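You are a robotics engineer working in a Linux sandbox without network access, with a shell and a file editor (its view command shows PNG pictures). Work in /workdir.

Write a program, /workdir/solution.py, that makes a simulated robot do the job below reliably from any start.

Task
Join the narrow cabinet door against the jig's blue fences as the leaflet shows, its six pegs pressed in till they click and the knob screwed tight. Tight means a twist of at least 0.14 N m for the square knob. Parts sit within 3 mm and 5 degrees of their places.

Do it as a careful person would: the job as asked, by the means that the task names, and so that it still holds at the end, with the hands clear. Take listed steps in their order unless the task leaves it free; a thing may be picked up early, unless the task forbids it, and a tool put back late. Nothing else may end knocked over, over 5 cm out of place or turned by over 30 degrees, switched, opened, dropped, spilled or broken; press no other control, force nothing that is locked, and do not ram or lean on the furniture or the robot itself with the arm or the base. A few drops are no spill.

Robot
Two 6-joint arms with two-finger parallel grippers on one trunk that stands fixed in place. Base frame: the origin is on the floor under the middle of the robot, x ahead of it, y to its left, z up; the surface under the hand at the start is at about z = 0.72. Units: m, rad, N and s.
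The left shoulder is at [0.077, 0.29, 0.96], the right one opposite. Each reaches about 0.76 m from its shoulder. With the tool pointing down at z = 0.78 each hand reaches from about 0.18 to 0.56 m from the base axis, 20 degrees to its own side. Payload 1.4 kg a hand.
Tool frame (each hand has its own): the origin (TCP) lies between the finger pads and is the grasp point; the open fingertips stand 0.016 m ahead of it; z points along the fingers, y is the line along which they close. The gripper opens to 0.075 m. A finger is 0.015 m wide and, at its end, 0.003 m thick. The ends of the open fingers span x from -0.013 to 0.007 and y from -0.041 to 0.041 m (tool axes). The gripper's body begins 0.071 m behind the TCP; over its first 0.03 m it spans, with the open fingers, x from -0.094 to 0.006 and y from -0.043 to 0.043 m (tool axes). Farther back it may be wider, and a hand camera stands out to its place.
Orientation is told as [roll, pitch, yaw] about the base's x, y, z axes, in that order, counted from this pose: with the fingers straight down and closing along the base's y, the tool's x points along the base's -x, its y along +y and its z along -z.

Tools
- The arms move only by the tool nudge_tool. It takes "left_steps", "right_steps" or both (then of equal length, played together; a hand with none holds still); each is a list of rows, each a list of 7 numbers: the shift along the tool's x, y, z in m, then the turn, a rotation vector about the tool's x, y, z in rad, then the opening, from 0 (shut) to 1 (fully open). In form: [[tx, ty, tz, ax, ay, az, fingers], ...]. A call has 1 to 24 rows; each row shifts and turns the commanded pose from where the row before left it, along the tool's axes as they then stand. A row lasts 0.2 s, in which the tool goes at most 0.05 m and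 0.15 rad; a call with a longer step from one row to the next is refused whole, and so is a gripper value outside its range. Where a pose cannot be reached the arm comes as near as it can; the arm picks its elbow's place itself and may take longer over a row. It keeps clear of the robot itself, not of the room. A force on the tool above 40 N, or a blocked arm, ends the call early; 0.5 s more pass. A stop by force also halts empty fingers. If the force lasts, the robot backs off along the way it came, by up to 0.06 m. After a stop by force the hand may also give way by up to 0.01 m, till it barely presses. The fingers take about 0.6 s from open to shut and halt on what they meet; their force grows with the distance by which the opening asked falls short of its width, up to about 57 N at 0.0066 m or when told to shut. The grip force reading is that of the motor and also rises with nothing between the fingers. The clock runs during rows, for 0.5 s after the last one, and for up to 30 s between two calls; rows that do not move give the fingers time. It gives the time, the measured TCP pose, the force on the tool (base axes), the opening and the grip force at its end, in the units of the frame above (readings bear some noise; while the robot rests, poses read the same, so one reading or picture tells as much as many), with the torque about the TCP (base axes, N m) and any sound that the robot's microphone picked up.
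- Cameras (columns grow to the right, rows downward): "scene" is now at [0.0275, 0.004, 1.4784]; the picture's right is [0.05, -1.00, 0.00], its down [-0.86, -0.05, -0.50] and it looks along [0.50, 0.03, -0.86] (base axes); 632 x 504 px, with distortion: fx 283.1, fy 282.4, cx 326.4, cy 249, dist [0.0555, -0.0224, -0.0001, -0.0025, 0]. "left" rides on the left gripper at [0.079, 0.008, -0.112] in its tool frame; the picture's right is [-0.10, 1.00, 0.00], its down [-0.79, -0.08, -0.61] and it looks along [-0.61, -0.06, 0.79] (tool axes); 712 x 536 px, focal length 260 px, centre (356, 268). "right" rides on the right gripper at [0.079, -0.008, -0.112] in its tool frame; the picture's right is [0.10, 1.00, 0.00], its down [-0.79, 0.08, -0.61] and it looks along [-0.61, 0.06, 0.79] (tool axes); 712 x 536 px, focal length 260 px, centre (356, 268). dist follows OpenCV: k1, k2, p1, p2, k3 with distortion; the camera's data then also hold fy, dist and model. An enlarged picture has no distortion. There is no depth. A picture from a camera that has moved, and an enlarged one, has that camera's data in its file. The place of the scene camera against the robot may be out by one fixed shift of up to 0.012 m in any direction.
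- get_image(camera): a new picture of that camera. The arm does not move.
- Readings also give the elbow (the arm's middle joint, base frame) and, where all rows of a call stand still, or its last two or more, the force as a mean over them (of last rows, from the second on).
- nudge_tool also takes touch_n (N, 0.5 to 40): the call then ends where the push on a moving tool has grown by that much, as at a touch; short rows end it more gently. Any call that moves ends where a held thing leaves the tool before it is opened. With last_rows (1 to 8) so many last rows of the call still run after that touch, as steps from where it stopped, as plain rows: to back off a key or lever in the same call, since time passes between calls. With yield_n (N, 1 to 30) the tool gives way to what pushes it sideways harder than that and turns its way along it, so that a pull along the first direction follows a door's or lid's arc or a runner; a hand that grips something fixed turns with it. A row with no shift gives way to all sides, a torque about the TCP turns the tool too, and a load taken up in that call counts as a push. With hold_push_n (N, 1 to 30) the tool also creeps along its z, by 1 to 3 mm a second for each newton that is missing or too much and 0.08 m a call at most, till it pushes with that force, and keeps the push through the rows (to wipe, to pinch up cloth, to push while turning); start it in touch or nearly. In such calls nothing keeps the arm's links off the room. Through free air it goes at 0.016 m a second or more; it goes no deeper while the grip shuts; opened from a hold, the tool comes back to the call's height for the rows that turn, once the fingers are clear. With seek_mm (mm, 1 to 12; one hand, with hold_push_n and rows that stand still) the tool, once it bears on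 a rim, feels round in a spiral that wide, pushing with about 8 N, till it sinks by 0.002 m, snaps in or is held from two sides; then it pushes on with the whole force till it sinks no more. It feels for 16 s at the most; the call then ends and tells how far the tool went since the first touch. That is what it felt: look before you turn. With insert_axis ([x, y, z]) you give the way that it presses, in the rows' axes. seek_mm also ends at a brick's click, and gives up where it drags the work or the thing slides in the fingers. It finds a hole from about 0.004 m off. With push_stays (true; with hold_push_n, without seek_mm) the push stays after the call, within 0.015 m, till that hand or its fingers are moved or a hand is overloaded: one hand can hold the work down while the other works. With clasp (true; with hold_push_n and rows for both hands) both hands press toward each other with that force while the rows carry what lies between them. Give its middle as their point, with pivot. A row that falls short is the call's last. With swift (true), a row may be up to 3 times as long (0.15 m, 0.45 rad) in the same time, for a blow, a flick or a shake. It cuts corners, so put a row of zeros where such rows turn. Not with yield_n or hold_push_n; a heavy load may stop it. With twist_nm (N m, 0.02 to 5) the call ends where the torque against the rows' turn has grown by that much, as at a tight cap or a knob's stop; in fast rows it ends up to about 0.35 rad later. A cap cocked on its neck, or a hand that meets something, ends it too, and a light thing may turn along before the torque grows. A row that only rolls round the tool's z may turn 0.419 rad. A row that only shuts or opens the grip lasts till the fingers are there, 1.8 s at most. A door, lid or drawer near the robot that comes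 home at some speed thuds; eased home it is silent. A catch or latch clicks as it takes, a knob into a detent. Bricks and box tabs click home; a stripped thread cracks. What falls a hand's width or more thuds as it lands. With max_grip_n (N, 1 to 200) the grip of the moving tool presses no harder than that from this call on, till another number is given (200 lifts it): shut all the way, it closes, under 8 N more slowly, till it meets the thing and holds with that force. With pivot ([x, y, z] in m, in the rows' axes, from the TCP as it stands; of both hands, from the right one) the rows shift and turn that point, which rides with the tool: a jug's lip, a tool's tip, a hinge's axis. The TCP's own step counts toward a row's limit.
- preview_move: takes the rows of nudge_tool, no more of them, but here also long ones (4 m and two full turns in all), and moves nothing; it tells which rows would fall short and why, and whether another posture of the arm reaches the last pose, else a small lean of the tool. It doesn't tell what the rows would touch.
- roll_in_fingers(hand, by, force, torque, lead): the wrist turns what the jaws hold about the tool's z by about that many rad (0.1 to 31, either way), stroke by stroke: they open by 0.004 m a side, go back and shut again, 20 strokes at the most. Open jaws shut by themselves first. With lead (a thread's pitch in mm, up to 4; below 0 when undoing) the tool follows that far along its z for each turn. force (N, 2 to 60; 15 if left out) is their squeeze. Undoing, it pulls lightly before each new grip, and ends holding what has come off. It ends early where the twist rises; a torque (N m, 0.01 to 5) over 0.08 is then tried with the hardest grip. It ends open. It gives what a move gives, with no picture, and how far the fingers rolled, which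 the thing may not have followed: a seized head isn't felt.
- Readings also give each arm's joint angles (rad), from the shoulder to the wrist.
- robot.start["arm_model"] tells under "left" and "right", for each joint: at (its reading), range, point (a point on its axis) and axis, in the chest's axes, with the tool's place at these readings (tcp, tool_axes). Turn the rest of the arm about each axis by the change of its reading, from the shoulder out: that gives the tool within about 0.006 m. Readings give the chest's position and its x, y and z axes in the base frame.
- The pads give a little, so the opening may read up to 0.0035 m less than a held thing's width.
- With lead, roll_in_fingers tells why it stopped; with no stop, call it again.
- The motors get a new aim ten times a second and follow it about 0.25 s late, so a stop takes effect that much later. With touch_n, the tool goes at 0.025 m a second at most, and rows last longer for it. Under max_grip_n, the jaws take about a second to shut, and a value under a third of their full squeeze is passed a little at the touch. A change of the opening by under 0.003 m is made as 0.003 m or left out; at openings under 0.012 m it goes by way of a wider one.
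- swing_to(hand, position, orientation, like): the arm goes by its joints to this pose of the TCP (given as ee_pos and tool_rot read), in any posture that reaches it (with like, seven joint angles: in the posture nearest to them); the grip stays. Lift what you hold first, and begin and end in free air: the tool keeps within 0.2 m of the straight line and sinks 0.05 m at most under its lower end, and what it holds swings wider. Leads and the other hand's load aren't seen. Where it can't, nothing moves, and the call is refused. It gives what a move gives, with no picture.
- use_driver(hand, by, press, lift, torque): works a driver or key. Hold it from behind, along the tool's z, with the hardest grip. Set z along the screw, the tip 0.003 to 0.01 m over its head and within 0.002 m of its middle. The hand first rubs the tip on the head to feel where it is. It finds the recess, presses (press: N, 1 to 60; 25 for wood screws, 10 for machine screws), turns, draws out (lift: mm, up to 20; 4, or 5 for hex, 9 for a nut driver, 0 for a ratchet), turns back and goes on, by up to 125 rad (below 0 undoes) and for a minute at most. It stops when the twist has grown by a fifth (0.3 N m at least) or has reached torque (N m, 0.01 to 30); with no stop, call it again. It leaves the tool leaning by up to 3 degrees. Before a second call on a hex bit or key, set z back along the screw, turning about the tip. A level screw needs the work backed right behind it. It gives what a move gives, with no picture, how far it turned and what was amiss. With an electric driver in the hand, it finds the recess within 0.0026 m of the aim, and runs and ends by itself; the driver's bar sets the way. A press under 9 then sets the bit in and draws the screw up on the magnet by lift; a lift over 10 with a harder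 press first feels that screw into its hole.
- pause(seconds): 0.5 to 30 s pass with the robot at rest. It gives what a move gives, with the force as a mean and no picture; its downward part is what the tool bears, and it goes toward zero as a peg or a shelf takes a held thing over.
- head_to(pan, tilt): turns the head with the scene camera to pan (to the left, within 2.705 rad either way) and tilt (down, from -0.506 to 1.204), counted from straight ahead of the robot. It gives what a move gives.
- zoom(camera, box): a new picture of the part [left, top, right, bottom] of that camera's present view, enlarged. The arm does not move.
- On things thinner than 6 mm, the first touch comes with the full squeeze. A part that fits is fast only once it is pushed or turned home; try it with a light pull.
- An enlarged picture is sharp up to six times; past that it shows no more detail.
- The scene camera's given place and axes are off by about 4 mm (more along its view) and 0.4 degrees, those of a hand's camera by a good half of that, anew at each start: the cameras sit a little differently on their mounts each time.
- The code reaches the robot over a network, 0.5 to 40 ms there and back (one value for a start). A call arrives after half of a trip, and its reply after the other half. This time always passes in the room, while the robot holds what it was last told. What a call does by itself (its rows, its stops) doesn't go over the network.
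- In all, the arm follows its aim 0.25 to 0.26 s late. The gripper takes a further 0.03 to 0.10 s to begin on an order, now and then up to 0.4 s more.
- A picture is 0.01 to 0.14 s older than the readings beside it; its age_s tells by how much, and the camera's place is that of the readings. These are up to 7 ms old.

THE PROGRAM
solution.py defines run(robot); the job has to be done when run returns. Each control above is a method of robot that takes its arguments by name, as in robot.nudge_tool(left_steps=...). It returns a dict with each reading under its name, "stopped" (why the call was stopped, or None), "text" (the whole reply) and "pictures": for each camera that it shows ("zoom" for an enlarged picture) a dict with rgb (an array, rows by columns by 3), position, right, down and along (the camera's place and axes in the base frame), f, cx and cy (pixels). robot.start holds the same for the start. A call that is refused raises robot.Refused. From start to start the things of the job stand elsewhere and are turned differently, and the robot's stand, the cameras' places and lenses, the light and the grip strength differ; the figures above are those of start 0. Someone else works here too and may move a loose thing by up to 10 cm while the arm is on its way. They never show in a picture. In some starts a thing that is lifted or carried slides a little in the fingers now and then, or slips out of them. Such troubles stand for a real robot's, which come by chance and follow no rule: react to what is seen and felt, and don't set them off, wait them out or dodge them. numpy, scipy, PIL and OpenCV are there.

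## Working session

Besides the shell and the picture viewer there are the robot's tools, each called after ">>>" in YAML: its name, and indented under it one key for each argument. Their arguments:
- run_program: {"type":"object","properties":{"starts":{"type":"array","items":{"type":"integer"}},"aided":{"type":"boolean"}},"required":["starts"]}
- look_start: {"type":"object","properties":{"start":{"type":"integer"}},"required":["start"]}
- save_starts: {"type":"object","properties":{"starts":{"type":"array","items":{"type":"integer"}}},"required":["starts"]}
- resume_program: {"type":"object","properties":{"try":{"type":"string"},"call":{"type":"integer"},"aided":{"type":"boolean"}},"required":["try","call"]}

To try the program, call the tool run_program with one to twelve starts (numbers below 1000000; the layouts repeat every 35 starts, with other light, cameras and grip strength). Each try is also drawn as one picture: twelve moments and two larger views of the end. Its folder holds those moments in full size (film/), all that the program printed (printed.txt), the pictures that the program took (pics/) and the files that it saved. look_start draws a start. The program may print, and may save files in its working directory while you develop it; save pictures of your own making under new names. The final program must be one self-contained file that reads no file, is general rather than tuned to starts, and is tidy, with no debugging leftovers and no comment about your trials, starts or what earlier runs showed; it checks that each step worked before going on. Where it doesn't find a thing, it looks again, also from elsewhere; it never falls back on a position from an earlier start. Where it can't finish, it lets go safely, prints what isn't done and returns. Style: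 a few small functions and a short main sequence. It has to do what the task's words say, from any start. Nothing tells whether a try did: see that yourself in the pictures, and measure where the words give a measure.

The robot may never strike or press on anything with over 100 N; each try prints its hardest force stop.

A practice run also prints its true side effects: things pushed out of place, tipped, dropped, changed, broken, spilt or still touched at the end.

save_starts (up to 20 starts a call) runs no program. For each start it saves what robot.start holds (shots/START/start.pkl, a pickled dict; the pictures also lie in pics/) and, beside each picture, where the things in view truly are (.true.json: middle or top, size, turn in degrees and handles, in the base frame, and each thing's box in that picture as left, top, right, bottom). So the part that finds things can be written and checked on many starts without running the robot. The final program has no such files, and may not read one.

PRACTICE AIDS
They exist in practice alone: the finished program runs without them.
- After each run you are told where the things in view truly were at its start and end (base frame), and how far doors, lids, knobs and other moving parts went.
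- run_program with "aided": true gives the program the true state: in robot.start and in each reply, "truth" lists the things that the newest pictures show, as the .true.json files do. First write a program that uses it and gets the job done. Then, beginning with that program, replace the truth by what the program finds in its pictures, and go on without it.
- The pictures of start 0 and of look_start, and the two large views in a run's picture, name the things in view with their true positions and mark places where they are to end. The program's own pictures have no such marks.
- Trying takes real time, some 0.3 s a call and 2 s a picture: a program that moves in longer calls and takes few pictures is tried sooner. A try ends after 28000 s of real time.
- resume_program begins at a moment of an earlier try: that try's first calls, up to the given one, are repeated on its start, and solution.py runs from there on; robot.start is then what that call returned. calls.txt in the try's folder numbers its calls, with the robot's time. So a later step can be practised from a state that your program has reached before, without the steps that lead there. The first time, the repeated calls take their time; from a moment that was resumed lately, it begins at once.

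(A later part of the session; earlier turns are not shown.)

```bash
cd /workdir; cat src/00_head.py src/10_shapes.py src/20_fit.py
```

```text
"""Join the narrow cabinet door on its jig: frame, six pegs, knob.

The head camera finds the things; the hand cameras, matched against edge models of the things, tell where the
soft arms truly are.  Lengths are in m and angles in rad, except in the shapes, which are given in mm.
"""
import contextlib
import functools
import itertools
from collections import Counter, namedtuple

import cv2
import numpy as np
from scipy.linalg import block_diag
from scipy.ndimage import maximum_filter
from scipy.spatial import ConvexHull
from scipy.spatial.transform import Rotation

TABLE = 0.72
BOARD = TABLE + 0.012
DOOR_TOP = BOARD + 0.019
UP = np.array([0.0, 0.0, 1.0])
FINGERS_DOWN = np.diag([-1.0, 1.0, -1.0])
RANDOM = np.random.default_rng(0)
DEG = np.pi / 180


class Trouble(Exception):
    """A step did not work out."""


# ---------------------------------------------------------------- poses

def turn(vector):
    """The matrix of a rotation vector; like the other functions here, it takes one or many."""
    vector = np.asarray(vector, float)
    return Rotation.from_rotvec(vector.reshape(-1, 3)).as_matrix().reshape(*vector.shape, 3)


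def pose(place=(0, 0, 0), axes=np.eye(3)):
    T = np.zeros((*np.broadcast_shapes(np.shape(place)[:-1], np.shape(axes)[:-2]), 4, 4))
    T[..., :3, :3], T[..., :3, 3], T[..., 3, 3] = axes, place, 1
    return T


def flat(x, y, z=0.0, yaw=0.0):
    return pose((x, y, z), turn((0, 0, yaw)))


def on_side(height, angle=np.pi / 2):
    return pose((0, 0, height), turn((0, -angle, 0)))


def inverse(T):
    return np.linalg.inv(T)


def apply(T, points):
    origin = T[:3, 3] if T.ndim == 2 else T[..., None, :3, 3]
    return np.asarray(points, float) @ T[..., :3, :3].swapaxes(-1, -2) + origin


def shifted(T, by):
    return pose(T[..., :3, 3] + by, T[..., :3, :3])


def twisted(T, twist):
    """T shifted by twist[:3] and turned about its own origin by twist[3:], both in the outer axes."""
    return pose(T[..., :3, 3] + twist[..., :3], turn(twist[..., 3:]) @ T[..., :3, :3])


def twist_to(start, end):
    change = end[..., :3, :3] @ start[..., :3, :3].swapaxes(-1, -2)
    vector = Rotation.from_matrix(change.reshape(-1, 3, 3)).as_rotvec().reshape(change.shape[:-1])
    return np.concatenate([end[..., :3, 3] - start[..., :3, 3], vector], -1)


def heading(T):
    return np.arctan2(T[..., 1, 0], T[..., 0, 0])


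def lies_flat(T):
    return T[2, 2] > 0.9995


def wrap(angle, period=2 * np.pi):
    return (angle + period / 2) % period - period / 2


def norm(v):
    return np.linalg.norm(v, axis=-1)


def tool_axes(yaw, tilt, lean=0.0):
    """Fingers down, then pointed ahead by tilt (the camera sinks), leant sideways and turned to yaw."""
    return turn((0, 0, yaw)) @ turn((lean, 0, 0)) @ turn((0, -tilt, 0)) @ FINGERS_DOWN

# ---------------------------------------------------------------- shapes

def box(x0, x1, y0, y1, z0, z1):
    return np.array(list(itertools.product((x0, x1), (y0, y1), (z0, z1))), float)


def slab(half_x, half_y, z0, z1):
    return box(-half_x, half_x, -half_y, half_y, z0, z1)


def ring(radius, z, x=0.0, y=0.0, corners=16):
    a = np.linspace(0, 2 * np.pi, corners + 1)
    return np.c_[x + radius * np.cos(a), y + radius * np.sin(a), np.full(len(a), z)]


def lathe(*profile):
    return np.vstack([ring(radius, z, corners=20)[1:] for radius, z in profile])


class Shape:
    """Convex solids and lines drawn on them, with points along every edge that a picture may show."""

    def __init__(self, solids, lines=(), holes=(), step=2.0, floor=-np.inf):
        self.planes, self.holes, edges = [], np.reshape(holes, (-1, 3)) / 1000, []
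        for corners in solids:
            hull = ConvexHull(corners)
            self.planes.append(np.unique(hull.equations.round(5), axis=0) * (1, 1, 1, 0.001))
            faces = hull.equations[:, :3]
            for i, k in itertools.product(range(len(faces)), range(3)):
                j = hull.neighbors[i, k]
                if j > i and faces[i] @ faces[j] < 0.9995:
                    edges.append((*corners[np.delete(hull.simplices[i], k)], faces[i], faces[j]))
        for line in [*lines, *(ring(3.3, z, x, y) for x, y, z in holes)]:
            edges += [(a, b, UP, -UP) for a, b in zip(line, line[1:])]
        samples = []
        for a, b, one, other in edges:
            count = max(1, round(norm(b - a) / step))
            samples += [((a + (b - a) * (k + 0.5) / count) / 1000, (b - a) / norm(b - a), one, other) for k in range(count)]
        samples = np.array(samples)
        self.skin = samples[np.unique((samples[:, 0] * 500 / step).round(), axis=0, return_index=True)[1], 0]
        self.points, self.tangents, self.one, self.other = samples[samples[:, 0, 2] > floor].transpose(1, 0, 2)
        self.gaps = step / 1000 / (np.arange(len(self.points)) * 0.618034 % 1 + 0.001)
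        self.creases = (self.one * self.other).sum(1) < 0.85
        self.solids = [corners / 1000 for corners in solids]
        self.radius = norm(self.points).max()
        corners = np.vstack([self.points, *self.solids])
        self.bounds = corners.min(0), corners.max(0)

    def outline(self, eye):
        """Which points lie on a crease or on the silhouette, seen from the eye."""
        rays = eye - self.points
        one, other = (rays * self.one).sum(1) > 0, (rays * self.other).sum(1) > 0
        return (one != other) | (self.creases & one)

    def hides(self, points, eye):
        hidden = np.zeros(len(points), bool)
        for planes in self.planes:
            near = points @ planes[:, :3].T + planes[:, 3] + 2e-4
            rise = planes[:, :3] @ eye + planes[:, 3] + 2e-4 - near
            t = -near / np.where(np.abs(rise) < 1e-12, 1e-12, rise)
            hidden |= np.where(rise < 0, t, 0).max(1).clip(0) < np.where(rise >= 0, t, 1).min(1).clip(max=1)
        return hidden

    def distance(self, points):
        """A lower bound on how far the points are from the shape; below zero inside."""
        return np.min([(points @ planes[:, :3].T + planes[:, 3]).max(-1) for planes in self.planes], 0)


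RAIL_SOLIDS = [slab(23, 20, 0, 19), np.vstack([slab(41.5, 14, 6.2, 12.8), slab(45.2, 10.4, 7.6, 11.4)])]
RAIL_HOLES = [ring(3.3, 12.8, x) for x in (-35, 35)]
LEANING = pose(axes=turn((0, 27 * DEG, 0)))
LEAFLET_LINES = [apply(LEANING, [(0, y, 10), (0, y, 271)]) for y in range(-200, 201, 100)] + [
    apply(LEANING, [(0, -200, z), (0, 200, z)]) for z in (10, 97, 184)]
SHAPES = {
    "leaflet": Shape([apply(LEANING, box(0, 1, -211, 211, 0, 297))], LEAFLET_LINES, step=8),
    "jig": Shape([box(-165, 20, -350, 24, 0, 12), box(0, 20, -350, 24, 12, 24.3), box(-165, 0, 0, 24, 12, 24.3)],
                 [ring(4, 24.3, x, y) for x, y in ((11, 13), (11, -165), (11, -335), (-144.5, 13))], step=4),
    "stile": Shape([slab(21, 165, 0, 19)], holes=[(-9, y, 19) for y in (-145, 0, 145)], step=3, floor=0),
    "rail": Shape(RAIL_SOLIDS, RAIL_HOLES, floor=0),
    "knob rail": Shape(RAIL_SOLIDS + [lathe((2.4, 19), (2.4, 29.8), (1.4, 31.2))], RAIL_HOLES, floor=0),
    "panel": Shape([slab(22.5, 52, 0, 9), np.vstack([slab(27, 52, 6.3, 12.7), slab(29, 50, 7.8, 11.3)]),
                    np.vstack([slab(19, 47.6, 12.7, 12.7), slab(11.6, 39.7, 18.7, 19)])], floor=0),
    "knob": Shape([np.vstack([slab(14.9, 13.7, 16.8, 23.9), slab(13.7, 14.9, 16.8, 23.9), slab(13.7, 13.7, 15.6, 25.1)]),
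                   lathe((10.1, 0), (10.1, 2.1), (5.7, 5.3)), lathe((5.7, 5.3), (5.7, 15.6))], step=1.5),
    "holder": Shape([slab(45, 66, 0, 18)], holes=[(x, y, 18) for x in (-25, 25) for y in (-46, 0, 46)], step=3, floor=0),
    "peg": Shape([lathe((7, -5), (7, 3.3), (6.2, 4.4), (3, 5)), lathe((1.7, -17), (3, -14.6), (3, -5))], step=1),
}


class Thing:
    def __init__(self, kind, T, shape=None):
        self.kind, self.pose, self.shape = kind, T, shape or SHAPES[kind]
        self.match = 0.0

    @property
    def place(self):
        return self.pose[:3, 3]


def clearance(poses, points, room, things):
    """For each pose, the least gap between the points that ride on it and the things; up to 3 cm."""
    gaps = np.full(len(poses), 0.03)
    for thing in things:
        relative = inverse(thing.pose) @ poses
        near = np.flatnonzero(thing.shape.distance(relative[:, :3, 3]) < norm(points).max() + 0.06)
        spots = apply(relative[near], points)
        rooms = np.broadcast_to(room, spots.shape[:2])
        low, high = thing.shape.bounds
        rows, columns = np.nonzero(np.maximum(low - spots, spots - high).max(-1) - rooms < 0.03)
        np.minimum.at(gaps, near[rows], thing.shape.distance(spots[rows, columns]) - rooms[rows, columns])
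    return gaps


def block(kind, *bounds):
    return Thing(kind, np.eye(4), Shape([box(*np.multiply(bounds, 1000))], step=500))


TABLE_TOP = block("table", -1, 2, -2, 2, 0, TABLE)
FINGER = Shape([np.vstack([box(-6, 6.5, -0.5, 3.8, 16.5, 16.5), box(-24, 7, -0.5, 7, -6, -6)]),
                np.vstack([box(-24, 7, -0.5, 7, -6, -6), box(-75, 8, -0.5, 30, -62, -62)])])
TIP_OUTLINE = np.array([(6.1, 43.3, -6), (5.5, 40.7, 14.6), (5.5, 39.6, 16), (5.5, 37.5, 14.9), (-5.2, 37.5, 14.5),
                        (-23.2, 37.5, -6)])
OPEN_TIPS = Shape([], [TIP_OUTLINE, TIP_OUTLINE * (1, -1, 1)], step=0.6)
TRUNK = Thing("trunk", np.eye(4), Shape([box(-100, 152, -500, 500, 900, 930)], step=100))
PALM = Shape([box(-96, 9, -62, 62, -200, -56)])


def gripper_things(tool, width):
    """The fingers and the palm, as things that hide others."""
    mirror = np.diag([1.0, -1, 1, 1])
    return [Thing("palm", tool, PALM)] + [Thing("finger", tool @ side @ pose((0, width / 2, 0)), FINGER)
                                          for side in (np.eye(4), mirror)]


# ---------------------------------------------------------------- matching shapes to pictures

def facing_of(normals):
    return np.round(np.arctan2(normals[..., 1], normals[..., 0]) * 8 / np.pi).astype(int) % 8


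def gradients(tone):
    """The slope of the colour that changes most, and for eight directions whether it faces about that way."""
    dx, dy = (cv2.Sobel(tone, cv2.CV_32F, *order) / 8 for order in ((1, 0), (0, 1)))
    channel = (dx ** 2 + dy ** 2).argmax(2)[..., None]
    dx, dy = (np.take_along_axis(d, channel, 2)[..., 0] for d in (dx, dy))
    angle = np.arctan2(dy, dx)
    return dx, dy, [np.abs(wrap(angle - k * np.pi / 8, np.pi)) < 0.36 for k in range(8)]


class Picture:
    def __init__(self, data):
        self.rgb, self.f, self.centre = data["rgb"], data["f"], np.array([data["cx"], data["cy"]])
        self.size = np.array(self.rgb.shape[1::-1])
        self.told = pose(data["position"],
                         Rotation.from_matrix(np.c_[data["right"], data["down"], data["along"]]).as_matrix())
        self.tone = cv2.GaussianBlur(np.log(self.rgb.astype(np.float32) + 40), (0, 0), 0.9)

    def distances(self):
        """For each of eight directions, how many pixels it is to the next edge that faces about that way."""
        dx, dy, facing = gradients(self.tone)
        edges = cv2.Canny(np.int16(dx * 8000), np.int16(dy * 8000), 120, 240, L2gradient=True) > 0
        return np.array([cv2.distanceTransform(np.uint8(~(edges & way)), cv2.DIST_L2, 3) for way in facing])

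    def pixels(self, camera, points):
        seen = apply(inverse(camera), points)
        return seen[..., :2] / seen[..., 2:].clip(0.005) * self.f + self.centre

    def within(self, pixels, margin=3):
        return ((pixels > margin) & (pixels < self.size - 1 - margin)).all(-1)

    def find_edges(self, pixels, normals, reach):
        """How far along its normal each pixel lies from the likeliest edge, and how strong that edge is."""
        steps = np.arange(-reach - 2.0, reach + 3)
        line = pixels[:, None] + normals[:, None] * steps[:, None]
        along = normals[:, None, ::-1] * (1, -1)
        profile = sum(cv2.remap(self.tone, (line + along * k).astype(np.float32), None, cv2.INTER_LINEAR,
                                borderMode=cv2.BORDER_REPLICATE) for k in (-1.5, 0, 1.5)) / 3
        slope = norm(profile[:, 2:] - profile[:, :-2]) / 2
        before, here, after = slope[:, :-2], slope[:, 1:-1], slope[:, 2:]
        merit = np.sqrt(here) * (here > before) * (here >= after) * np.exp(-0.8 * (steps[2:-2] / reach) ** 2)
        best = np.arange(len(pixels)), merit.argmax(1)
        bend = np.minimum(before[best] - 2 * here[best] + after[best], -1e-9)
        return steps[2:-2][best[1]] + ((before[best] - after[best]) / bend / 2).clip(-1, 1), here[best] * (merit[best] > 0)


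def spread(*sigmas):
    """A square root of a twist's covariance, without the directions that are fixed."""
    return np.diag(sigmas)[:, np.array(sigmas) > 0]


def sliding(shift, angle):
    return spread(shift, shift, 0, 0, 0, angle)


def tumbling(thing, shift):
    """A spread in all six ways, each of which moves the thing's corners by about this much."""
    half = np.ptp(thing.shape.bounds, axis=0) / 2
    return block_diag(shift * np.eye(3), thing.pose[:3, :3] * shift / np.sqrt(half @ half - half ** 2))


FIXED = np.zeros((6, 0))


class Fit:
    """Moves a camera and some things, each within its spread, till their edges lie on those in the pictures.

    The camera sits at `mount` on a carrier; `loose` pairs things with spreads; `cover` only hides edges.  The
    things of the `group` may besides move as one, within the spread `play`.
    """

    def __init__(self, pictures, carrier, mount, doubt, loose, cover=(), group=(), play=FIXED):
        self.pictures, self.mount, self.cover, self.group = pictures, mount, list(cover), list(group)
        self.things = [thing for thing, _ in loose]
        self.starts = [carrier] + [thing.pose for thing in self.things]
        roots = block_diag(doubt, play, *[root for _, root in loose])
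        doubt, self.play, *roots = roots.reshape(len(loose) + 2, 6, -1)
        self.roots = [doubt] + [root + self.shared(thing) for root, thing in zip(roots, self.things)]
        self.guess = np.zeros(doubt.shape[1])
        self.information = np.eye(doubt.shape[1])
        self.matches, self.overall = [0.0] * len(self.things), 0.0

    def shared(self, thing):
        """The spread that the thing has from its group."""
        if thing not in self.group:
            return 0.0
        lever = thing.place - np.mean([member.place for member in self.group], 0)
        return np.vstack([self.play[:3] + np.cross(self.play[3:].T, lever).T, self.play[3:]])

    def poses(self):
        return [twisted(T, root @ self.guess) for T, root in zip(self.starts, self.roots)]

    def move_group(self):
        for thing, T in [(thing, twisted(thing.pose, self.shared(thing) @ self.guess)) for thing in self.group]:
            thing.pose = T

    def visible(self):
        carrier, *poses = self.poses()
        eye = (carrier @ self.mount)[:3, 3]
        blockers = [(t.shape, T) for t, T in zip(self.things, poses)] + [(t.shape, t.pose) for t in self.cover]
        result = []
        for thing, T in zip(self.things, poses):
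            chosen = np.flatnonzero(thing.shape.outline(apply(inverse(T), eye)))
            sight = (T[:3, 3] - eye) / norm(T[:3, 3] - eye)
            for shape, at in blockers:
                if norm(np.cross(at[:3, 3] - eye, sight)) < shape.radius + 2 * thing.shape.radius:
                    back = inverse(at)
                    chosen = chosen[~shape.hides(apply(back @ T, thing.shape.points[chosen]), apply(back, eye))]
            result.append(chosen)
        return result

    def project(self, picture, visible):
        """Pixels, normals, sizes of a mm in pixels, owners and derivatives by the guess of the edge points."""
        carrier, *poses = self.poses()
        camera, parts = carrier @ self.mount, []
        for k, (thing, T, chosen) in enumerate(zip(self.things, poses, visible)):
            points = apply(T, thing.shape.points[chosen])
            seen = apply(inverse(camera), points)
            depth = seen[:, 2:].clip(0.005)
            by_place = (camera[:3, :2].T - (seen[:, :2] / depth)[..., None] * camera[:3, 2]) * (picture.f / depth)[..., None]
            tangents = np.einsum("nij,nj->ni", by_place, thing.shape.tangents[chosen] @ T[:3, :3].T)
            slope = 0
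            for index, origin, sign in ((0, carrier, -1), (k + 1, T, 1)):
                by_turn = np.cross((points - origin[:3, 3])[:, None], by_place)
                slope = slope + sign * np.concatenate([by_place, by_turn], 2) @ self.roots[index]
            pixels = picture.pixels(camera, points)
            keep = picture.within(pixels) & (seen[:, 2] > 0.02) & (norm(tangents) * thing.shape.gaps[chosen] > 3)
            normals = tangents[:, ::-1] * (1, -1) / norm(tangents).clip(1e-9)[:, None]
            parts.append([a[keep] for a in (pixels, normals, picture.f / depth[:, 0] / 1000, np.full(len(keep), k), slope)])
        return [np.concatenate(column) for column in zip(*parts)]

    def search(self, tries=1000):
        """Annealed random search over the whole spread, in the first picture."""
        picture = self.pictures[0]
        pixels, normals, _, owner, slope = self.project(picture, self.visible())
        if len(pixels) < 10:
            return self
        share = np.bincount(owner)[owner] ** -0.5
        some = RANDOM.choice(len(pixels), min(300, len(pixels)), replace=False, p=share / share.sum())
        pixels, normals, slope = pixels[some], normals[some], slope[some]
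        facing, distances = facing_of(normals), picture.distances
        across = np.einsum("ni,nik->nk", normals, slope)
        stiffness = across.T @ across / len(across)
        guesses = RANDOM.normal(size=(tries, len(self.guess))) * 1.3
        guesses[0] = self.guess
        for blur in np.geomspace(max(3.0, np.trace(stiffness) ** 0.5 / 2.5), 2, 9):
            moved = pixels + ((guesses - self.guess) @ slope.reshape(-1, len(self.guess)).T).reshape(tries, -1, 2)
            column, row = moved.clip(0, picture.size - 1).round().astype(int).transpose(2, 0, 1)
            closeness = np.exp(-0.5 * (distances[facing, row, column] / blur) ** 2).mean(1)
            score = 70 * closeness - 0.5 * (guesses ** 2).sum(1)
            best = guesses[score.argmax()]
            odds = np.exp((score - score.max()) / 2.5)
            step = np.linalg.cholesky(np.linalg.inv(4 * np.eye(len(best)) + 1.5 * stiffness / blur ** 2))
            guesses = guesses[RANDOM.choice(tries, tries, p=odds / odds.sum())] + RANDOM.normal(size=guesses.shape) @ step.T
            guesses[0] = best
        self.guess = best
        return self

    def refine(self, reaches=(7, 5, 4, 3, 3)):
        """Robust least squares on the nearest edges; also tells how much of each thing lies on an edge."""
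        for count, reach in enumerate(reaches):
            if count % 2 == 0:
                visible = self.visible()
            rows = []
            for picture in self.pictures:
                pixels, normals, scale, owner, slope = self.project(picture, visible)
                if len(pixels):
                    offset, strength = picture.find_edges(pixels, normals, reach)
                    rows.append((offset, strength, np.hypot(0.5, 0.15 * scale), owner, np.einsum("ni,nik->nk", normals, slope)))
            if not rows:
                return self
            offset, strength, noise, owner, slope = (np.concatenate(column) for column in zip(*rows))
            trust = ((strength - 0.012) / 0.025).clip(0, 1)
            change = np.zeros_like(self.guess)
            for _ in range(4):
                miss = offset - slope @ change
                weight = trust / (noise ** 2 + miss ** 2 * (3 / reach) ** 2) / 6
                self.information = np.eye(len(change)) + slope.T @ (slope * weight[:, None])
                change = np.linalg.solve(self.information, slope.T @ (weight * offset) - self.guess)
            self.guess = self.guess + change
        on_edge = (strength > 0.018) & (np.abs(offset - slope @ change) < 2 * noise)
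        self.matches = [on_edge[owner == k].sum() / max(20, (owner == k).sum()) for k in range(len(self.things))]
        self.overall = on_edge.sum() / max(60, len(on_edge))
        return self

    def keep(self):
        """Gives the things their fitted poses and returns the carrier's."""
        carrier, *poses = self.poses()
        for thing, T, match in zip(self.things, poses, self.matches):
            thing.pose, thing.match = T, match
        return carrier

    def kept(self):
        self.keep()
        return self.things[0]
```

```bash
cd /workdir; cat src/30_find.py
```

```text
# ---------------------------------------------------------------- finding things with the head camera

REGION = box(0.17, 0.83, -0.6, 0.6, TABLE, TABLE + 0.03)
CELL, MARGIN, FALLEN = 0.0025, 160, 0.019


def mosaic(tiles):
    """Enlarged pictures from one place, joined into one picture."""
    f = np.mean([tile["f"] for tile in tiles])
    corners = [((0, 0), tile["rgb"].shape[1::-1]) - np.array([tile["cx"], tile["cy"]]) for tile in tiles]
    corners = np.vstack([c * f / tile["f"] for c, tile in zip(corners, tiles)])
    centre, size = -corners.min(0), tuple(int(n) for n in np.ptp(corners, axis=0))
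    total, weight = 0, 1e-6
    for tile in tiles:
        scale = f / tile["f"]
        warp = np.c_[scale * np.eye(2), centre - scale * np.array([tile["cx"], tile["cy"]])]
        inner = np.pad(np.ones(np.array(tile["rgb"].shape[:2]) - 6, np.uint8), 3)
        share = cv2.warpAffine(cv2.distanceTransform(inner, cv2.DIST_L1, 3).clip(0, 12), warp, size)[..., None]
        total = total + share * cv2.warpAffine(tile["rgb"], warp, size, flags=cv2.INTER_CUBIC)
        weight = weight + share
    return Picture({**tiles[0], "rgb": np.uint8(total / weight), "f": f, "cx": centre[0], "cy": centre[1]})


class Overview:
    """A picture of the table from high up, and the search for things in it."""

    def __init__(self, picture, camera, cover):
        self.picture, self.camera, self.cover, self.maps = picture, camera, list(cover), {}
        self.xs, self.ys = (np.arange(REGION[0, k] - 0.03, REGION[-1, k], CELL / 2) for k in (0, 1))

    def open_view(self):
        """Which pixels no cover takes up."""
        mask = np.uint8(self.picture.rgb.any(2))
        for thing in self.cover:
            for solid in thing.shape.solids:
                corners = self.picture.pixels(self.camera, apply(thing.pose, solid))
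                cv2.fillConvexPoly(mask, cv2.convexHull(np.int32(corners.clip(-9999, 9999))), 0)
        return cv2.erode(mask, np.ones((5, 5)))

    def from_above(self, image, height):
        points = np.stack(np.broadcast_arrays(self.xs, self.ys[:, None], TABLE + height), -1)
        return cv2.remap(image, self.picture.pixels(self.camera, points).astype(np.float32), None, cv2.INTER_LINEAR)

    def edge_map(self, height):
        """Seen from straight above at this height: how near each cell is to an edge, for eight directions."""
        if height not in self.maps:
            dx, dy, facing = gradients(self.from_above(self.picture.tone, height))
            strength = ((np.hypot(dx, dy) - 0.012) / 0.04).clip(0, 1)
            near = np.array([cv2.blur(cv2.dilate(strength * way, np.ones((3, 3))), (3, 3)) for way in facing])
            near = np.where(self.from_above(self.open_view, height), near, 0.2)
            self.maps[height] = np.pad(np.uint16(100 * near[:, ::2, ::2]), ((0, 0), (MARGIN, MARGIN), (MARGIN, MARGIN)))
        return self.maps[height]

    def candidates(self, kind, count):
        """The poses on the table in which the outer edges of the shape's upper faces lie best on edges."""
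        shape = SHAPES[kind]
        beside = (shape.points[:, None] + ring(0.0025, 0, corners=4)[:4]) * (1, 1, 0)
        rims = np.all([shape.distance(beside + z * UP) > 0 for z in (0.0095, 0.018)], 0)
        upper = np.maximum(shape.one[:, 2], shape.other[:, 2]) > 0.99
        sides = [np.flatnonzero(upper & rim) for rim in rims.T]
        sides = np.array([side[np.linspace(0, len(side) - 1, 16).astype(int)] for side in sides])
        heights = np.array([0.0125, 0.019, 0.0245])[np.digitize(shape.points[sides, 2], (0.016, 0.022))]
        rows, columns = len(self.ys[::2]), len(self.xs[::2])
        best, best_yaw = np.zeros((rows, columns)), np.zeros((rows, columns))
        limit = {"jig": 0.2, "knob": np.pi / 4}.get(kind, np.pi / 2)
        for yaw in np.arange(-limit, limit, 0.0035 / shape.radius):
            offsets = np.round(apply(flat(0, 0, 0, yaw), shape.points[sides])[..., :2] / CELL).astype(int) + MARGIN
            facing = facing_of(apply(flat(0, 0, 0, yaw + np.pi / 2), shape.tangents[sides]))
            score = np.prod([sum((self.edge_map(height)[k, j:j + rows, i:i + columns] for (i, j), k, height in zip(*side)), 100)
                             for side in zip(offsets, facing, heights)], 0, float)
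            best_yaw[score > best] = yaw
            best = np.maximum(best, score)
        for _ in range(count):
            j, i = np.unravel_index(best.argmax(), best.shape)
            cv2.circle(best, (int(i), int(j)), 7, 0, -1)
            yield flat(self.xs[2 * i], self.ys[2 * j], TABLE, best_yaw[j, i])

    def fit(self, kind, T, root, doubt=FIXED, more_cover=()):
        return Fit([self.picture], self.camera, np.eye(4), doubt, [(Thing(kind, T), root)], [*self.cover, *more_cover])

    def find_jig(self):
        """Finds the jig and, by its known size, the true height and tilt of the camera."""
        fits = [self.fit("jig", T, sliding(0.008, 0.015), spread(0, 0, 0.008, 0.006, 0.006, 0)).search().refine()
                for T in self.candidates("jig", 4)]
        fit = max(fits, key=lambda fit: fit.matches[0])
        self.camera, self.maps = fit.keep(), {}
        return fit.things[0]

    def find_leaflet(self, jig):
        fits = [self.fit("leaflet", jig.pose @ flat(x, y), sliding(0.025, 0.12)).search().refine()
                for x in (0.07, 0.11, 0.15) for y in (-0.21, -0.16, -0.11)]
        return max(fits, key=lambda fit: fit.matches[0]).kept()

    def find_parts(self, wanted, known):
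        """The best matches, as many of each kind as wanted, that overlap neither each other nor known things."""
        options, eye = [], self.camera[:3, 3]
        for kind in set(wanted):
            root = sliding(0.002, 0.002 / SHAPES[kind].radius)
            for T in self.candidates(kind, wanted.count(kind) + len(known) + 7):
                ray = T[:3, 3] + 0.016 * UP - eye
                ground = min(BOARD, ground_under(ray_at(eye, ray, BOARD + 0.016), known))
                T = pose(ray_at(eye, ray, ground + 0.016) - 0.016 * UP, T[:3, :3])
                options += [self.fit(kind, T @ flat(0, 0, 0, yaw), root).refine().kept()
                            for yaw in ((0, np.pi) if kind == "stile" else (0,))]
        found = []
        for thing in sorted(options, key=lambda t: -t.match * t.shape.radius ** 0.15):
            if thing.kind.endswith("rail") and (thing.kind == "knob rail") != self.has_stud(thing):
                continue
            if (thing.match > 0.5 and [t.kind for t in found].count(thing.kind) < wanted.count(thing.kind)
                    and not any(overlap(thing, other) for other in found + known)):
                found.append(thing)
        return found

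    def traced(self, thing):
        """Where the thing's visible edges lie in the map at the fallen things' height: direction, row and column."""
        chosen = Fit([], self.camera, np.eye(4), FIXED, [(thing, FIXED)]).visible()[0]
        points, ends = (self.on_map(thing, thing.shape.points[chosen] + k * thing.shape.tangents[chosen]) for k in (0, 0.001))
        return np.c_[facing_of(np.cross(ends - points, UP)), np.round(points[:, 1::-1]).astype(int)]

    def on_map(self, thing, points):
        eye = self.camera[:3, 3]
        return (ray_at(eye, apply(thing.pose, points) - eye, TABLE + FALLEN) - (self.xs[0], self.ys[0], 0)) / CELL + MARGIN

    def clues(self, known):
        """Maps of the edges that no known thing explains, and a last one of where the colour is the door's."""
        edges = self.edge_map(FALLEN)
        explained = np.zeros(edges.shape, bool)
        for thing in known:
            explained[tuple(self.traced(thing).clip(0, np.array(edges.shape) - 1).T)] = True
        pale = self.from_above(((0.25 - norm(self.hue - np.float32((0.04, 0.07)))) / 0.12).clip(0, 1), FALLEN)[::2, ::2]
        edges = np.where(maximum_filter(explained, 3, mode="wrap"), edges.clip(max=20), edges)
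        return np.vstack([edges, np.pad(np.uint16(100 * pale), MARGIN)[None]])

    def signs(self, thing):
        """The cells of those maps in which the thing shows: sixty for its edges, the others for its face."""
        edges, points = self.traced(thing), thing.shape.points
        face = self.on_map(thing, points[np.abs(points[:, 2] - 0.019) < 0.0005] * (0.5, 0.85, 1))
        face = np.c_[np.full(len(face), 8), np.round(face[:, 1::-1]).astype(int)]
        counts = (60, 0 if thing.kind == "knob" else 20)
        return np.vstack([cells[np.linspace(0, len(cells) - 1, n).astype(int)] for cells, n in zip((edges, face), counts)])

    def covers_board(self, part):
        return self.clues([])[tuple(self.signs(part)[60:].T)].mean() > 70

    def find_fallen(self, kind, places, rivals, known):
        """The best match, if any is good, for a thing that has come to rest near one of the places in any way."""
        clues, guesses = self.clues(known), []
        for place, axes in itertools.product(places, fallen_axes(kind)):
            middle = np.r_[place[:2].clip(REGION[0, :2], REGION[-1, :2]), TABLE + FALLEN]
            T = pose(middle - axes @ np.mean(SHAPES[kind].bounds, 0), axes)
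            scores = sum(clues[k, j - 50:j + 50, i - 50:i + 50] for k, j, i in self.signs(Thing(kind, T)))
            j, i = np.unravel_index(scores.argmax(), scores.shape)
            guesses.append((int(scores.max()), shifted(T, (CELL * (i - 50), CELL * (j - 50), 0))))
        things = rivals + [self.rested(Thing(kind, T @ flat(0, 0, 0, np.pi * (kind == "stile") * count)), known)
                           for count, (_, T) in enumerate(sorted(guesses, key=lambda guess: -guess[0])[:24])]
        merits = [thing.match + clues[tuple(self.signs(thing).T)].mean() / 100 + 0.06 * lies_flat(thing.pose) for thing in things]
        debug("fallen", self, list(zip(merits, things)))
        return [things[np.argmax(merits)]] if max(merits) > 1.15 else []

    def rested(self, thing, known):
        """The thing fitted in all six ways, so that it still rests on something."""
        for shift in (0.003, 0.0015, 0.0003):
            fit = self.fit(thing.kind, self.settled(thing, known), tumbling(thing, shift), more_cover=known)
            thing = fit.search(400).refine().kept()
        level = flat(*thing.place[:2], min(BOARD, ground_under(thing.place, known)), heading(thing.pose))
        if thing.pose[2, 2] > 0.998 and abs(level[2, 3] - thing.place[2]) < 0.003:
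            return self.fit(thing.kind, level, sliding(0.001, 0.001 / thing.shape.radius), more_cover=known).refine().kept()
        return thing

    def settled(self, thing, known):
        """The thing's pose, moved along the line of sight till it rests on something."""
        sight = (thing.place - self.camera[:3, 3]) / norm(thing.place - self.camera[:3, 3])
        poses = shifted(thing.pose, np.outer(np.arange(-0.05, 0.05, 0.001), sight))
        sunk = clearance(poses, thing.shape.skin, 0.0, [*known, TABLE_TOP]) < -0.0012
        return poses[max(0, np.r_[sunk, True].argmax() - 2)]

    def still_there(self, thing, things):
        """Whether the thing lies about where it did; its pose is then made exact."""
        others = [other for other in things if other is not thing]
        fit = self.fit(thing.kind, thing.pose, sliding(0.002, 0.002 / thing.shape.radius), more_cover=others).search().refine()
        thing.pose = fit.poses()[1]
        return fit.matches[0] > (0.7 if thing.kind in ("stile", "rail", "knob rail") else 0.5)

    def has_stud(self, rail):
        spots = apply(rail.pose, np.vstack([ring(radius, z) for radius in (0.5, 1.5, 3) for z in (19, 23, 27)]) / 1000)
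        pixels = self.picture.pixels(self.camera, spots).astype(np.float32)
        tones = cv2.remap(self.picture.tone, pixels[None], None, cv2.INTER_LINEAR)[0]
        return np.ptp(tones, axis=0).max() > 0.25

    def hue(self):
        """Red over green and green over blue, judged against the grey table."""
        tone = np.log(cv2.GaussianBlur(self.picture.rgb.astype(np.float32), (0, 0), 0.8) + 8)
        hue = tone[..., :2] - tone[..., 1:]
        return hue - np.median(hue[(norm(hue) < 0.25) & (self.open_view > 0)], 0)

    def table_edge(self, start, outward):
        """Where the grey of the table, or the view of it, ends on the way outward from the start."""
        across = np.cross(UP, outward) * np.linspace(-0.14, 0.14, 40)[:, None]
        line = start + np.outer(np.arange(0, 0.35, 0.002), outward)
        pixels = self.picture.pixels(self.camera, line[:, None] + across).astype(np.float32)
        other = np.where(self.open_view, self.hue.sum(2) > 0.17, 1).astype(np.float32)
        off = cv2.remap(other, pixels, None, cv2.INTER_NEAREST, borderValue=1).mean(1) > 0.8
        return line[np.r_[off[:-1], True].argmax()]

    def walnut(self):
        """How much each pixel has the pegs' colour."""
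        hue = self.hue
        return ((hue[..., 0] - 0.7 * np.abs(hue[..., 1] - 0.5 * hue[..., 0]) - 0.04) / 0.13).clip(0, 1) * self.open_view

    def blobs(self, distance):
        """How much each pixel is the middle of a walnut spot as large as a peg's head at this distance."""
        size = 0.007 * self.picture.f / distance
        return size, cv2.GaussianBlur(self.walnut, (0, 0), 0.5 * size) - cv2.GaussianBlur(self.walnut, (0, 0), 1.6 * size)

    def find_pegs(self, count, known):
        (size, blobs), found = self.blobs(self.camera[2, 3] - TABLE), []
        for _ in range(count + 20):
            row, column = np.unravel_index(blobs.argmax(), blobs.shape)
            if blobs[row, column] < 0.2:
                break
            cv2.circle(blobs, (int(column), int(row)), int(1.8 * size), 0, -1)
            peg = self.peg_at(np.array([column, row]), known)
            if peg.match > 0.66 and all(norm(peg.place - other.place) > 0.011 for other in found + known):
                found.append(peg)
        return sorted(found, key=lambda peg: -peg.match)[:count]

    def peg_near(self, place, known):
        size, blobs = self.blobs(norm(place - self.camera[:3, 3]))
        pixels = np.stack(np.indices(blobs.shape)[::-1], -1)
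        blobs = blobs * np.exp(-(norm(pixels - self.picture.pixels(self.camera, place)) / size / 2) ** 2)
        return self.peg_at(pixels[np.unravel_index(blobs.argmax(), blobs.shape)], known)

    def peg_at(self, pixel, known):
        """The peg that best explains the colour and the edges around this pixel."""
        options = map(self.walnut_likeness, peg_poses(self.camera[:3, 3], self.ray(pixel), known))
        options = [(likeness - 0.25 * (T[2, 2] < 0.9 and T[2, 3] > BOARD + 0.01), T) for likeness, T in options]
        pegs = []
        for likeness, T in sorted(options, key=lambda pair: -pair[0])[:3]:
            pegs.append(self.fit("peg", T, sliding(0.001, 0.1), more_cover=known).refine((4, 3, 2)).kept())
            pegs[-1].match = 0.6 * likeness + 0.4 * pegs[-1].match
        return max(pegs, key=lambda peg: peg.match)

    def ray(self, pixel):
        return self.camera[:3, :3] @ np.r_[(pixel - self.picture.centre) / self.picture.f, 1]

    def walnut_likeness(self, T):
        """How well the outline of a peg near this pose covers the colour, and the pose shifted to fit best."""
        solids = SHAPES["peg"].solids[:1 if T[2, 2] > 0.9 else 2]
        middle = self.picture.pixels(self.camera, T[:3, 3])
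        scale = norm(T[:3, 3] - self.camera[:3, 3]) / self.picture.f / 0.0004
        outline = np.zeros((100, 100), np.float32)
        for solid in solids:
            corners = (self.picture.pixels(self.camera, apply(T, solid)) - middle) * scale + 49.5
            cv2.fillConvexPoly(outline, cv2.convexHull(np.int32(corners.round())), 1)
        patch = cv2.warpAffine(self.walnut, np.c_[scale * np.eye(2), 59.5 - scale * middle], (120, 120))
        _, likeness, _, corner = cv2.minMaxLoc(cv2.matchTemplate(patch, outline, cv2.TM_CCOEFF_NORMED))
        ray = self.ray(middle + (np.array(corner) - 10) / scale)
        return likeness, pose(ray_at(self.camera[:3, 3], ray, T[2, 3]), T[:3, :3])


def fallen_axes(kind):
    """The ways in which a part may lean on something, or the knob may topple."""
    if kind == "knob":
        return [turn(yaw * DEG * UP) @ turn((0, lean * DEG, 0)) for lean in (0, 73, 180) for yaw in range(0, 360, 10)]
    size = np.ptp(SHAPES[kind].bounds, axis=0)
    leans = [turn((a / size[1], b / size[0], 0)) for a, b in itertools.product(np.arange(-2, 3) * 0.013, repeat=2)]
    return [turn(yaw * UP) @ lean for lean in leans for yaw in np.arange(0, np.pi, 0.004 / SHAPES[kind].radius)]


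def ray_at(eye, ray, height):
    return eye + ray * (height - eye[2]) / ray[..., 2:]


def ground_under(place, things):
    """The height of the highest surface at this place."""
    line = np.c_[np.tile(place[:2], (40, 1)), TABLE + 0.001 * np.arange(40) + 0.0005]
    inside = np.any([thing.shape.distance(apply(inverse(thing.pose), line)) < 0 for thing in things], 0)
    return line[inside, 2].max(initial=TABLE - 0.0005) + 0.0005


def peg_poses(eye, ray, known):
    """How a peg that is seen along this ray may rest: lying, on its head, or in a hole of the holder."""
    ground = ground_under(ray_at(eye, ray, TABLE + 0.007), known)
    ground = ground_under(ray_at(eye, ray, ground + 0.007), known)
    for yaw in np.arange(24) * 15 * DEG:
        yield flat(*ray_at(eye, ray, ground + 0.007), yaw) @ on_side(0.0)
    yield pose(ray_at(eye, ray, ground + 0.005), FINGERS_DOWN)
    for thing in known:
        for hole in apply(thing.pose, thing.shape.holes):
            if norm(np.cross(hole + 0.006 * UP - eye, ray)) < 0.008 * norm(ray):
                yield pose(hole + 0.005 * UP)


def overlap(one, other):
    inner = [apply(inverse(b.pose) @ a.pose, a.shape.skin * 0.85 + a.shape.skin.mean(0) * 0.15) for a, b in ((one, other), (other, one))]
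    return min(other.shape.distance(inner[0]).min(), one.shape.distance(inner[1]).min()) < -0.001
```

```bash
cd /workdir; cat src/40_arm.py
```

```text
# ---------------------------------------------------------------- an arm, and how it differs from its readings

JOINTS = [0, 1, 3, 4, 5, 6]
USUAL_ERRORS = np.r_[[0] * 6, 0, 1, 11, 15, [0] * 8, 2.2, 1.3, 0.4, 0.2, 1.2, 0.6, [0] * 6] / 1000
ERROR_SIZES = np.r_[[40] * 6, 4, 4, 8, 8, 9, 9, 9, 15, 15, 1, 1, 1, [0.6] * 6, 1, 1, 1, 3, 3, 3] / 1000
PLAY = 0.0023
FRICTION_LAG = np.array([1.0, 5.5, 5.0, 8.0, 8.0, 8.0]) / 1000
FLEX = np.array([0, 0.3, 1.5, 11, 15, 0]) / 1000
GIVE = FLEX + 1 / np.array([200, 500, 340, 18, 18, 18])
READING_NOISE = np.r_[[0.0003] * 3, [0.001] * 3]


def read_pose(reply, side):
    return pose(reply[side + "_ee_pos"], Rotation.from_euler("xyz", reply[side + "_tool_rot"]).as_matrix() @ FINGERS_DOWN)


def straight(*corners):
    """Poses close together on straight lines through the corners."""
    poses = [corners[0]]
    for corner in corners[1:]:
        leg = twist_to(poses[-1], corner)
        count = int(max(norm(leg[:3]) / 0.008, norm(leg[3:]) / 0.05)) + 2
        poses += list(twisted(poses[-1], np.outer(np.arange(1, count + 1) / count, leg)))
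    return np.array(poses)


class Linkage:
    """The arm's joints, with a Kalman filter on its errors.

    The errors are: six joint offsets, four sags under gravity, the base's shift and tilt, the tool's shift, six
    backlashes, and a twist that holds only near the present pose.  `taut` tells which way each backlash is taken up.
    """

    def __init__(self, start, side):
        model = start["arm_model"][side]
        self.zero, self.limits = np.array(model["at"])[JOINTS], np.array(model["range"])[JOINTS].T + [[0.03], [-0.03]]
        self.limits[0, 2] = 0.36
        self.pivots = np.array(model["point"])[JOINTS] + start["chest position"]
        self.axes = np.array(model["axis"])[JOINTS]
        self.axes /= norm(self.axes)[:, None]
        self.tool = pose(np.add(model["tcp"], start["chest position"]),
                         Rotation.from_matrix(np.transpose(model["tool_axes"])).as_matrix())
        self.errors, self.covariance, self.taut = USUAL_ERRORS, np.diag(ERROR_SIZES ** 2), np.zeros(6)

    def chain(self, q):
        """The tool's pose as it would be read, its twist for each joint, and the joints' places."""
        T, pivots, axes = pose(np.zeros((*q.shape[:-1], 3))), [], []
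        for k, (pivot, axis) in enumerate(zip(self.pivots, self.axes)):
            pivots.append(T[..., :3, :3] @ pivot + T[..., :3, 3])
            axes.append(T[..., :3, :3] @ axis)
            R = turn((q[..., k, None] - self.zero[k]) * axis)
            T = T @ pose(pivot - R @ pivot, R)
        T, pivots, axes = T @ self.tool, np.stack(pivots, -2), np.stack(axes, -2)
        return T, np.concatenate([np.cross(axes, T[..., None, :3, 3] - pivots), axes], -1).swapaxes(-1, -2), pivots

    def gravity(self, q):
        """Roughly the torques that the links' weights put on the four middle joints."""
        T, twists, pivots = self.chain(q)
        centres = [(pivots[..., k, :] + pivots[..., k + 1, :]) / 2 for k in (1, 2, 3)]
        centres += [pivots[..., 5, :], (T @ (-0.044, 0, -0.09, 1))[..., :3]]
        weights = 9.81 * np.array([1.3, 1.0, 0.45, 0.4, 0.6])
        return np.stack([sum(w * (np.cross(UP, c - pivots[..., j, :]) * twists[..., 3:, j]).sum(-1)
                             for c, w in zip(centres[j - 1:], weights[j - 1:])) for j in range(1, 5)], -1)

    def true(self, q):
        """The tool's true pose at these readings, and its twists for each error."""
        torques = self.gravity(q)
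        bent = q + self.errors[:6]
        bent[..., 1:5] += self.errors[6:10] * torques
        T, twists, _ = self.chain(bent)
        slope = np.zeros((*q.shape[:-1], 6, len(self.errors)))
        slope[..., :6], slope[..., 6:10] = twists, twists[..., 1:5] * torques[..., None, :]
        slope[..., :5, 10:15], slope[..., :3, 15:18] = np.eye(5), T[..., :3, :3]
        slope[..., 18:24], slope[..., 24:] = -twists * self.taut, np.eye(6)
        for k in (0, 1):
            slope[..., :3, 13 + k] = np.cross(np.eye(3)[k], T[..., :3, 3] - self.pivots[0])
        return twisted(T, slope[..., 10:] @ self.errors[10:]), slope

    def solve(self, targets, seed=None, rounds=18):
        """The readings that bring the tool to the targets, and by how much (m) they miss."""
        if seed is None:
            wrist = targets[..., :3, 3] - 0.19 * targets[..., :3, 2] - self.pivots[0]
            seed = np.zeros((*targets.shape[:-2], 6)) + (0, 0.6, 1.6, 0.6, 1.57, 0)
            seed[..., 0] = self.axes[0, 2] * np.arctan2(wrist[..., 1], wrist[..., 0])
        q, scale = np.zeros((*targets.shape[:-2], 6)) + seed, np.r_[1, 1, 1, 0.15, 0.15, 0.15]
        for _ in range(rounds):
            T, slope = self.true(q)
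            miss, twists = twist_to(T, targets) * scale, slope[..., :6] * scale[:, None]
            if norm(miss).max() < 2e-5:
                break
            pull = np.einsum("...ij,...i->...j", twists, miss)
            free = ~((q <= self.limits[0]) & (pull < 0) | (q >= self.limits[1]) & (pull > 0))
            twists = twists * free[..., None, :]
            damping = (2e-5 + 0.2 * norm(miss) ** 2 / (norm(miss) + 0.01))[..., None, None] * np.eye(6)
            step = np.linalg.solve(twists.swapaxes(-1, -2) @ twists + damping, (pull * free)[..., None])[..., 0]
            q = (q + step).clip(*self.limits)
        return q, norm(miss)

    def forget_local(self, travel):
        kept = np.r_[np.ones(24), np.full(6, np.exp(-travel / 0.15))]
        self.errors = self.errors * kept
        self.covariance = self.covariance * np.outer(kept, kept) + np.diag((1 - kept ** 2) * ERROR_SIZES ** 2)

    def doubt(self, q):
        slope = self.true(q)[1]
        return np.linalg.cholesky(slope @ self.covariance @ slope.T + np.diag(READING_NOISE ** 2))

    def learn(self, q, fit):
        """Takes in what a fit that began with doubt(q) has found out about the tool's pose."""
        gain = self.covariance @ self.true(q)[1].T @ np.linalg.inv(fit.roots[0][:, :6]).T
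        self.errors = self.errors + gain @ fit.guess[:6]
        self.covariance = self.covariance - gain @ (np.eye(6) - np.linalg.inv(fit.information)[:6, :6]) @ gain.T


class Arm(Linkage):
    def __init__(self, robot, side):
        super().__init__(robot.start, side)
        self.robot, self.side, self.sign = robot, side, 1 if side == "left" else -1
        self.q, self.opening, self.held, self.hold, self.origin = self.zero, 0.075, None, None, None
        self.parking = pose((0.15, 0.55 * self.sign, 1.02), tool_axes(0.9 * self.sign, 0))
        self.view = Picture(robot.start["pictures"][side])
        self.note(robot.start)
        self.command = self.read
        self.mount = inverse(self.read) @ self.view.told

    def note(self, reply):
        self.reply, self.read = reply, read_pose(reply, self.side)
        self.width, self.force = reply[self.side + "_width"], np.array(reply[self.side + "_ft_force"])
        q = self.readings_for(self.read, np.array(reply[self.side + "_joint angles"])[JOINTS])
        self.forget_local(0.25 * norm(q - self.q))
        self.q, self.taut = q, (self.taut + (q - self.q) / PLAY).clip(-1, 1)

    def readings_for(self, T, q, damping=1e-3):
        for _ in range(2):
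            there, twists, _ = self.chain(q)
            q = q + np.linalg.solve(twists.T @ twists + damping * np.eye(6), twists.T @ twist_to(there, T))
        return q

    @property
    def pose(self):
        return self.true(self.q)[0]

    def send(self, commands, **options):
        """Plays poses, as the robot would read them, row by row; tells whether all were played."""
        self.stopped = ""
        for first in range(0, len(commands), 24):
            poses = np.array([self.command, *commands[first:first + 24]])
            steps = twist_to(np.eye(4), inverse(poses[:-1]) @ poses[1:])
            rows = [[*step, float(self.opening / 0.075)] for step in steps.tolist()]
            self.note(self.robot.nudge_tool(**{self.side + "_steps": rows}, **options))
            self.command = poses[-1]
            if self.reply["stopped"]:
                self.stopped = self.reply["stopped"]
                self.swing(self.read)
                if self.held and "left the tool" in self.stopped:
                    self.lose()
                return False
        return True

    def lose(self):
        thing, self.held = self.held, None
        thing.pose = self.pose @ inverse(self.hold)
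        raise Trouble(f"the {thing.kind} has slipped out of the fingers")

    def play(self, commands, pace, **options):
        """Goes through these joint commands, easing in and out."""
        poses = np.array([self.command, *self.chain(np.array(commands))[0]])
        legs = twist_to(poses[:-1], poses[1:])
        time = np.r_[0, np.cumsum(np.maximum(norm(legs[:, :3]) / 0.046, norm(legs[:, 3:]) / 0.138) / pace + 1e-9)]
        count = int(np.ceil(time[-1] + 1.2))
        speeds = np.minimum(np.minimum(np.arange(count) + 0.6, np.arange(count)[::-1] * 0.5 + 0.25), 1)
        at = np.interp(np.cumsum(speeds) / speeds.sum() * time[-1], time, np.arange(len(time)))
        leg = at.astype(int).clip(0, len(legs) - 1)
        poses = twisted(poses[leg], legs[leg] * (at - leg)[:, None])
        return self.send([*poses, poses[-1]], **options)

    @property
    def lead(self):
        """How far each joint's command is ahead of its reading."""
        return self.readings_for(self.command, self.q, 1e-7) - self.q

    def follow(self, path, pace, **options):
        """Goes through these joint readings, with each joint's command ahead by its friction and backlash."""
        lead, taut, commands = self.lead, self.taut, []
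        for q, step in zip(path, np.diff([self.q, *path], axis=0)):
            lead, taut = (lead + 6 * step).clip(-FRICTION_LAG, FRICTION_LAG), (taut + step / PLAY).clip(-1, 1)
            commands.append(q + lead + (taut - self.taut) * self.errors[18:24])
        arrived = self.play(commands, pace, **options)
        if arrived:
            self.taut = taut
        return arrived

    def move(self, *targets, pace=0.4, **options):
        """Straight lines of the tool through the targets."""
        path, miss = self.solve(straight(self.pose, *targets)[1:], self.q)
        if miss.max() > 0.006:
            raise Trouble("the way is out of reach")
        return self.follow(path, pace, **options)

    def shift(self, by, stride=0.003, **options):
        """A small move by the three big joints alone, which stick and slip less than those of the wrist."""
        slope, count = self.true(self.q)[1][:3, :3], int(norm(by) / stride) + 1
        step = np.r_[np.linalg.solve(slope.T @ slope + 2e-4 * np.eye(3), slope.T @ by), 0, 0, 0]
        way = np.sign(step) * (np.abs(step) > 0.0005)
        start = self.q + way * FRICTION_LAG + np.abs(way) * (way - self.taut) * self.errors[18:24]
        before = self.pose
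        arrived = self.send(self.chain(start + np.outer(np.r_[1:count + 1, count] / count, step))[0], **options)
        debug("shift", self, by, before, step)
        return arrived

    def miss(self, target, point=(0, 0, 0)):
        """The way from a point that rides on the tool to where it is with the tool at the target."""
        return apply(target, point) - apply(self.pose, point)

    def bearing(self, point):
        """Where a point that rides on the tool is, with the links bent by the upward force on it."""
        twists = self.true(self.q)[1][:3, 1:5]
        return apply(self.pose, point) + twists @ (FLEX[1:5] * twists[2] * max(0.0, self.force[2] - 1))

    def creep(self, spot, point=(0, 0, 0), force=8, tolerance=0.0005):
        """Brings a point of the tool down to the spot in small steps, or till it clicks or pushes this hard.

        Once it bears, the commands of all joints lead so that the push stays upright.  Tells whether it clicked.
        """
        command, level = self.q + self.lead, self.bearing(point)[2]
        for count in range(80):
            at, twists = self.bearing(point), self.true(self.q)[1][:3, :6]
            debug("press", self, spot - at)
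            if norm(spot - at) < tolerance + 0.00003 * count or self.force[2] > force:
                return False
            bears = np.clip((self.force[2] - 2) / 3, 0, 1)
            level = np.clip(level + bears * (at[2] - level), at[2] - 0.004, at[2] + 0.004)
            down = min(level - spot[2], 2.2 * tolerance if norm((spot - at)[:2]) < 2.2 * tolerance and bears < 0.5 else 0.0004)
            steps = np.linalg.solve(twists[:, :3].T @ twists[:, :3] + 2e-4 * np.eye(3), twists[:, :3].T)
            gains = 0.25 * bears + (1 - bears) * np.array([0.7, 0.6, 0.25])
            command[:3] += gains * (steps @ (np.r_[spot[:2], level] - at).clip(-0.004, 0.004)) - steps[:, 2] * down
            command, level = command - 1.6 * bears * GIVE * twists[2], level - down
            if not self.send([self.chain(command)[0]] * 2):
                raise Trouble("the hand was stopped on its way down")
            if "snap" in self.reply["text"] or "click" in self.reply["text"]:
                return True
        return False

    def ease(self):
        """Takes the push off the tool."""
        self.play([self.q + FLEX * self.true(self.q)[1][2, :6] * max(0.0, self.force[2])], 0.2)

    def grip(self, opening, **options):
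        self.opening = min(opening, 0.075)
        self.send([self.command] * 2, **options)

    def swing(self, T):
        """Goes by the robot's own way to a pose as it is read, which also renews the record of the command."""
        self.note(self.robot.swing_to(
            hand=self.side, position=T[:3, 3].tolist(), like=np.insert(self.q, 2, 0).tolist(),
            orientation=Rotation.from_matrix(T[:3, :3] @ FINGERS_DOWN).as_euler("xyz").tolist()))
        self.command = T

    def picture(self, points=None, margin=0.02):
        """A picture of the hand's camera, enlarged around the points if there are any."""
        if points is None:
            return Picture(self.robot.get_image(camera=self.side)["pictures"][self.side])
        view, camera = self.view, self.pose @ self.mount
        pixels = view.pixels(camera, points).clip(0, view.size)
        half = np.ptp(pixels, axis=0) / 2 + margin * view.f / norm(points.mean(0) - camera[:3, 3])
        half = view.size / 2 * np.clip((2 * half / view.size).max(), 1 / 6, 1)
        middle = ((pixels.min(0) + pixels.max(0)) / 2).clip(half, view.size - half)
        return Picture(self.zoom(middle - half, middle + half))

    def zoom(self, low, high):
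        return self.robot.zoom(camera=self.side, box=np.r_[low, high].tolist())["pictures"]["zoom"]

    def wide_picture(self):
        """The part of the view that the fingers leave free, finer than a plain picture shows it."""
        corners = itertools.product((0.02, 0.33, 0.64), (0, 0.31))
        return mosaic([self.zoom(self.view.size * corner, self.view.size * np.add(corner, 0.34)) for corner in corners])

    def find_mount(self):
        """The open fingertips show how the camera sits on the hand."""
        picture = self.picture(apply(self.pose, OPEN_TIPS.points), 0.008)
        fit = Fit([picture], self.mount, np.eye(4), spread(*[0.0025] * 3, *[0.004] * 3),
                  [(Thing("tips", np.eye(4), OPEN_TIPS), FIXED)]).search().refine()
        if fit.matches[0] > 0.8:
            self.mount = fit.keep()
        return fit.matches[0] > 0.8
```

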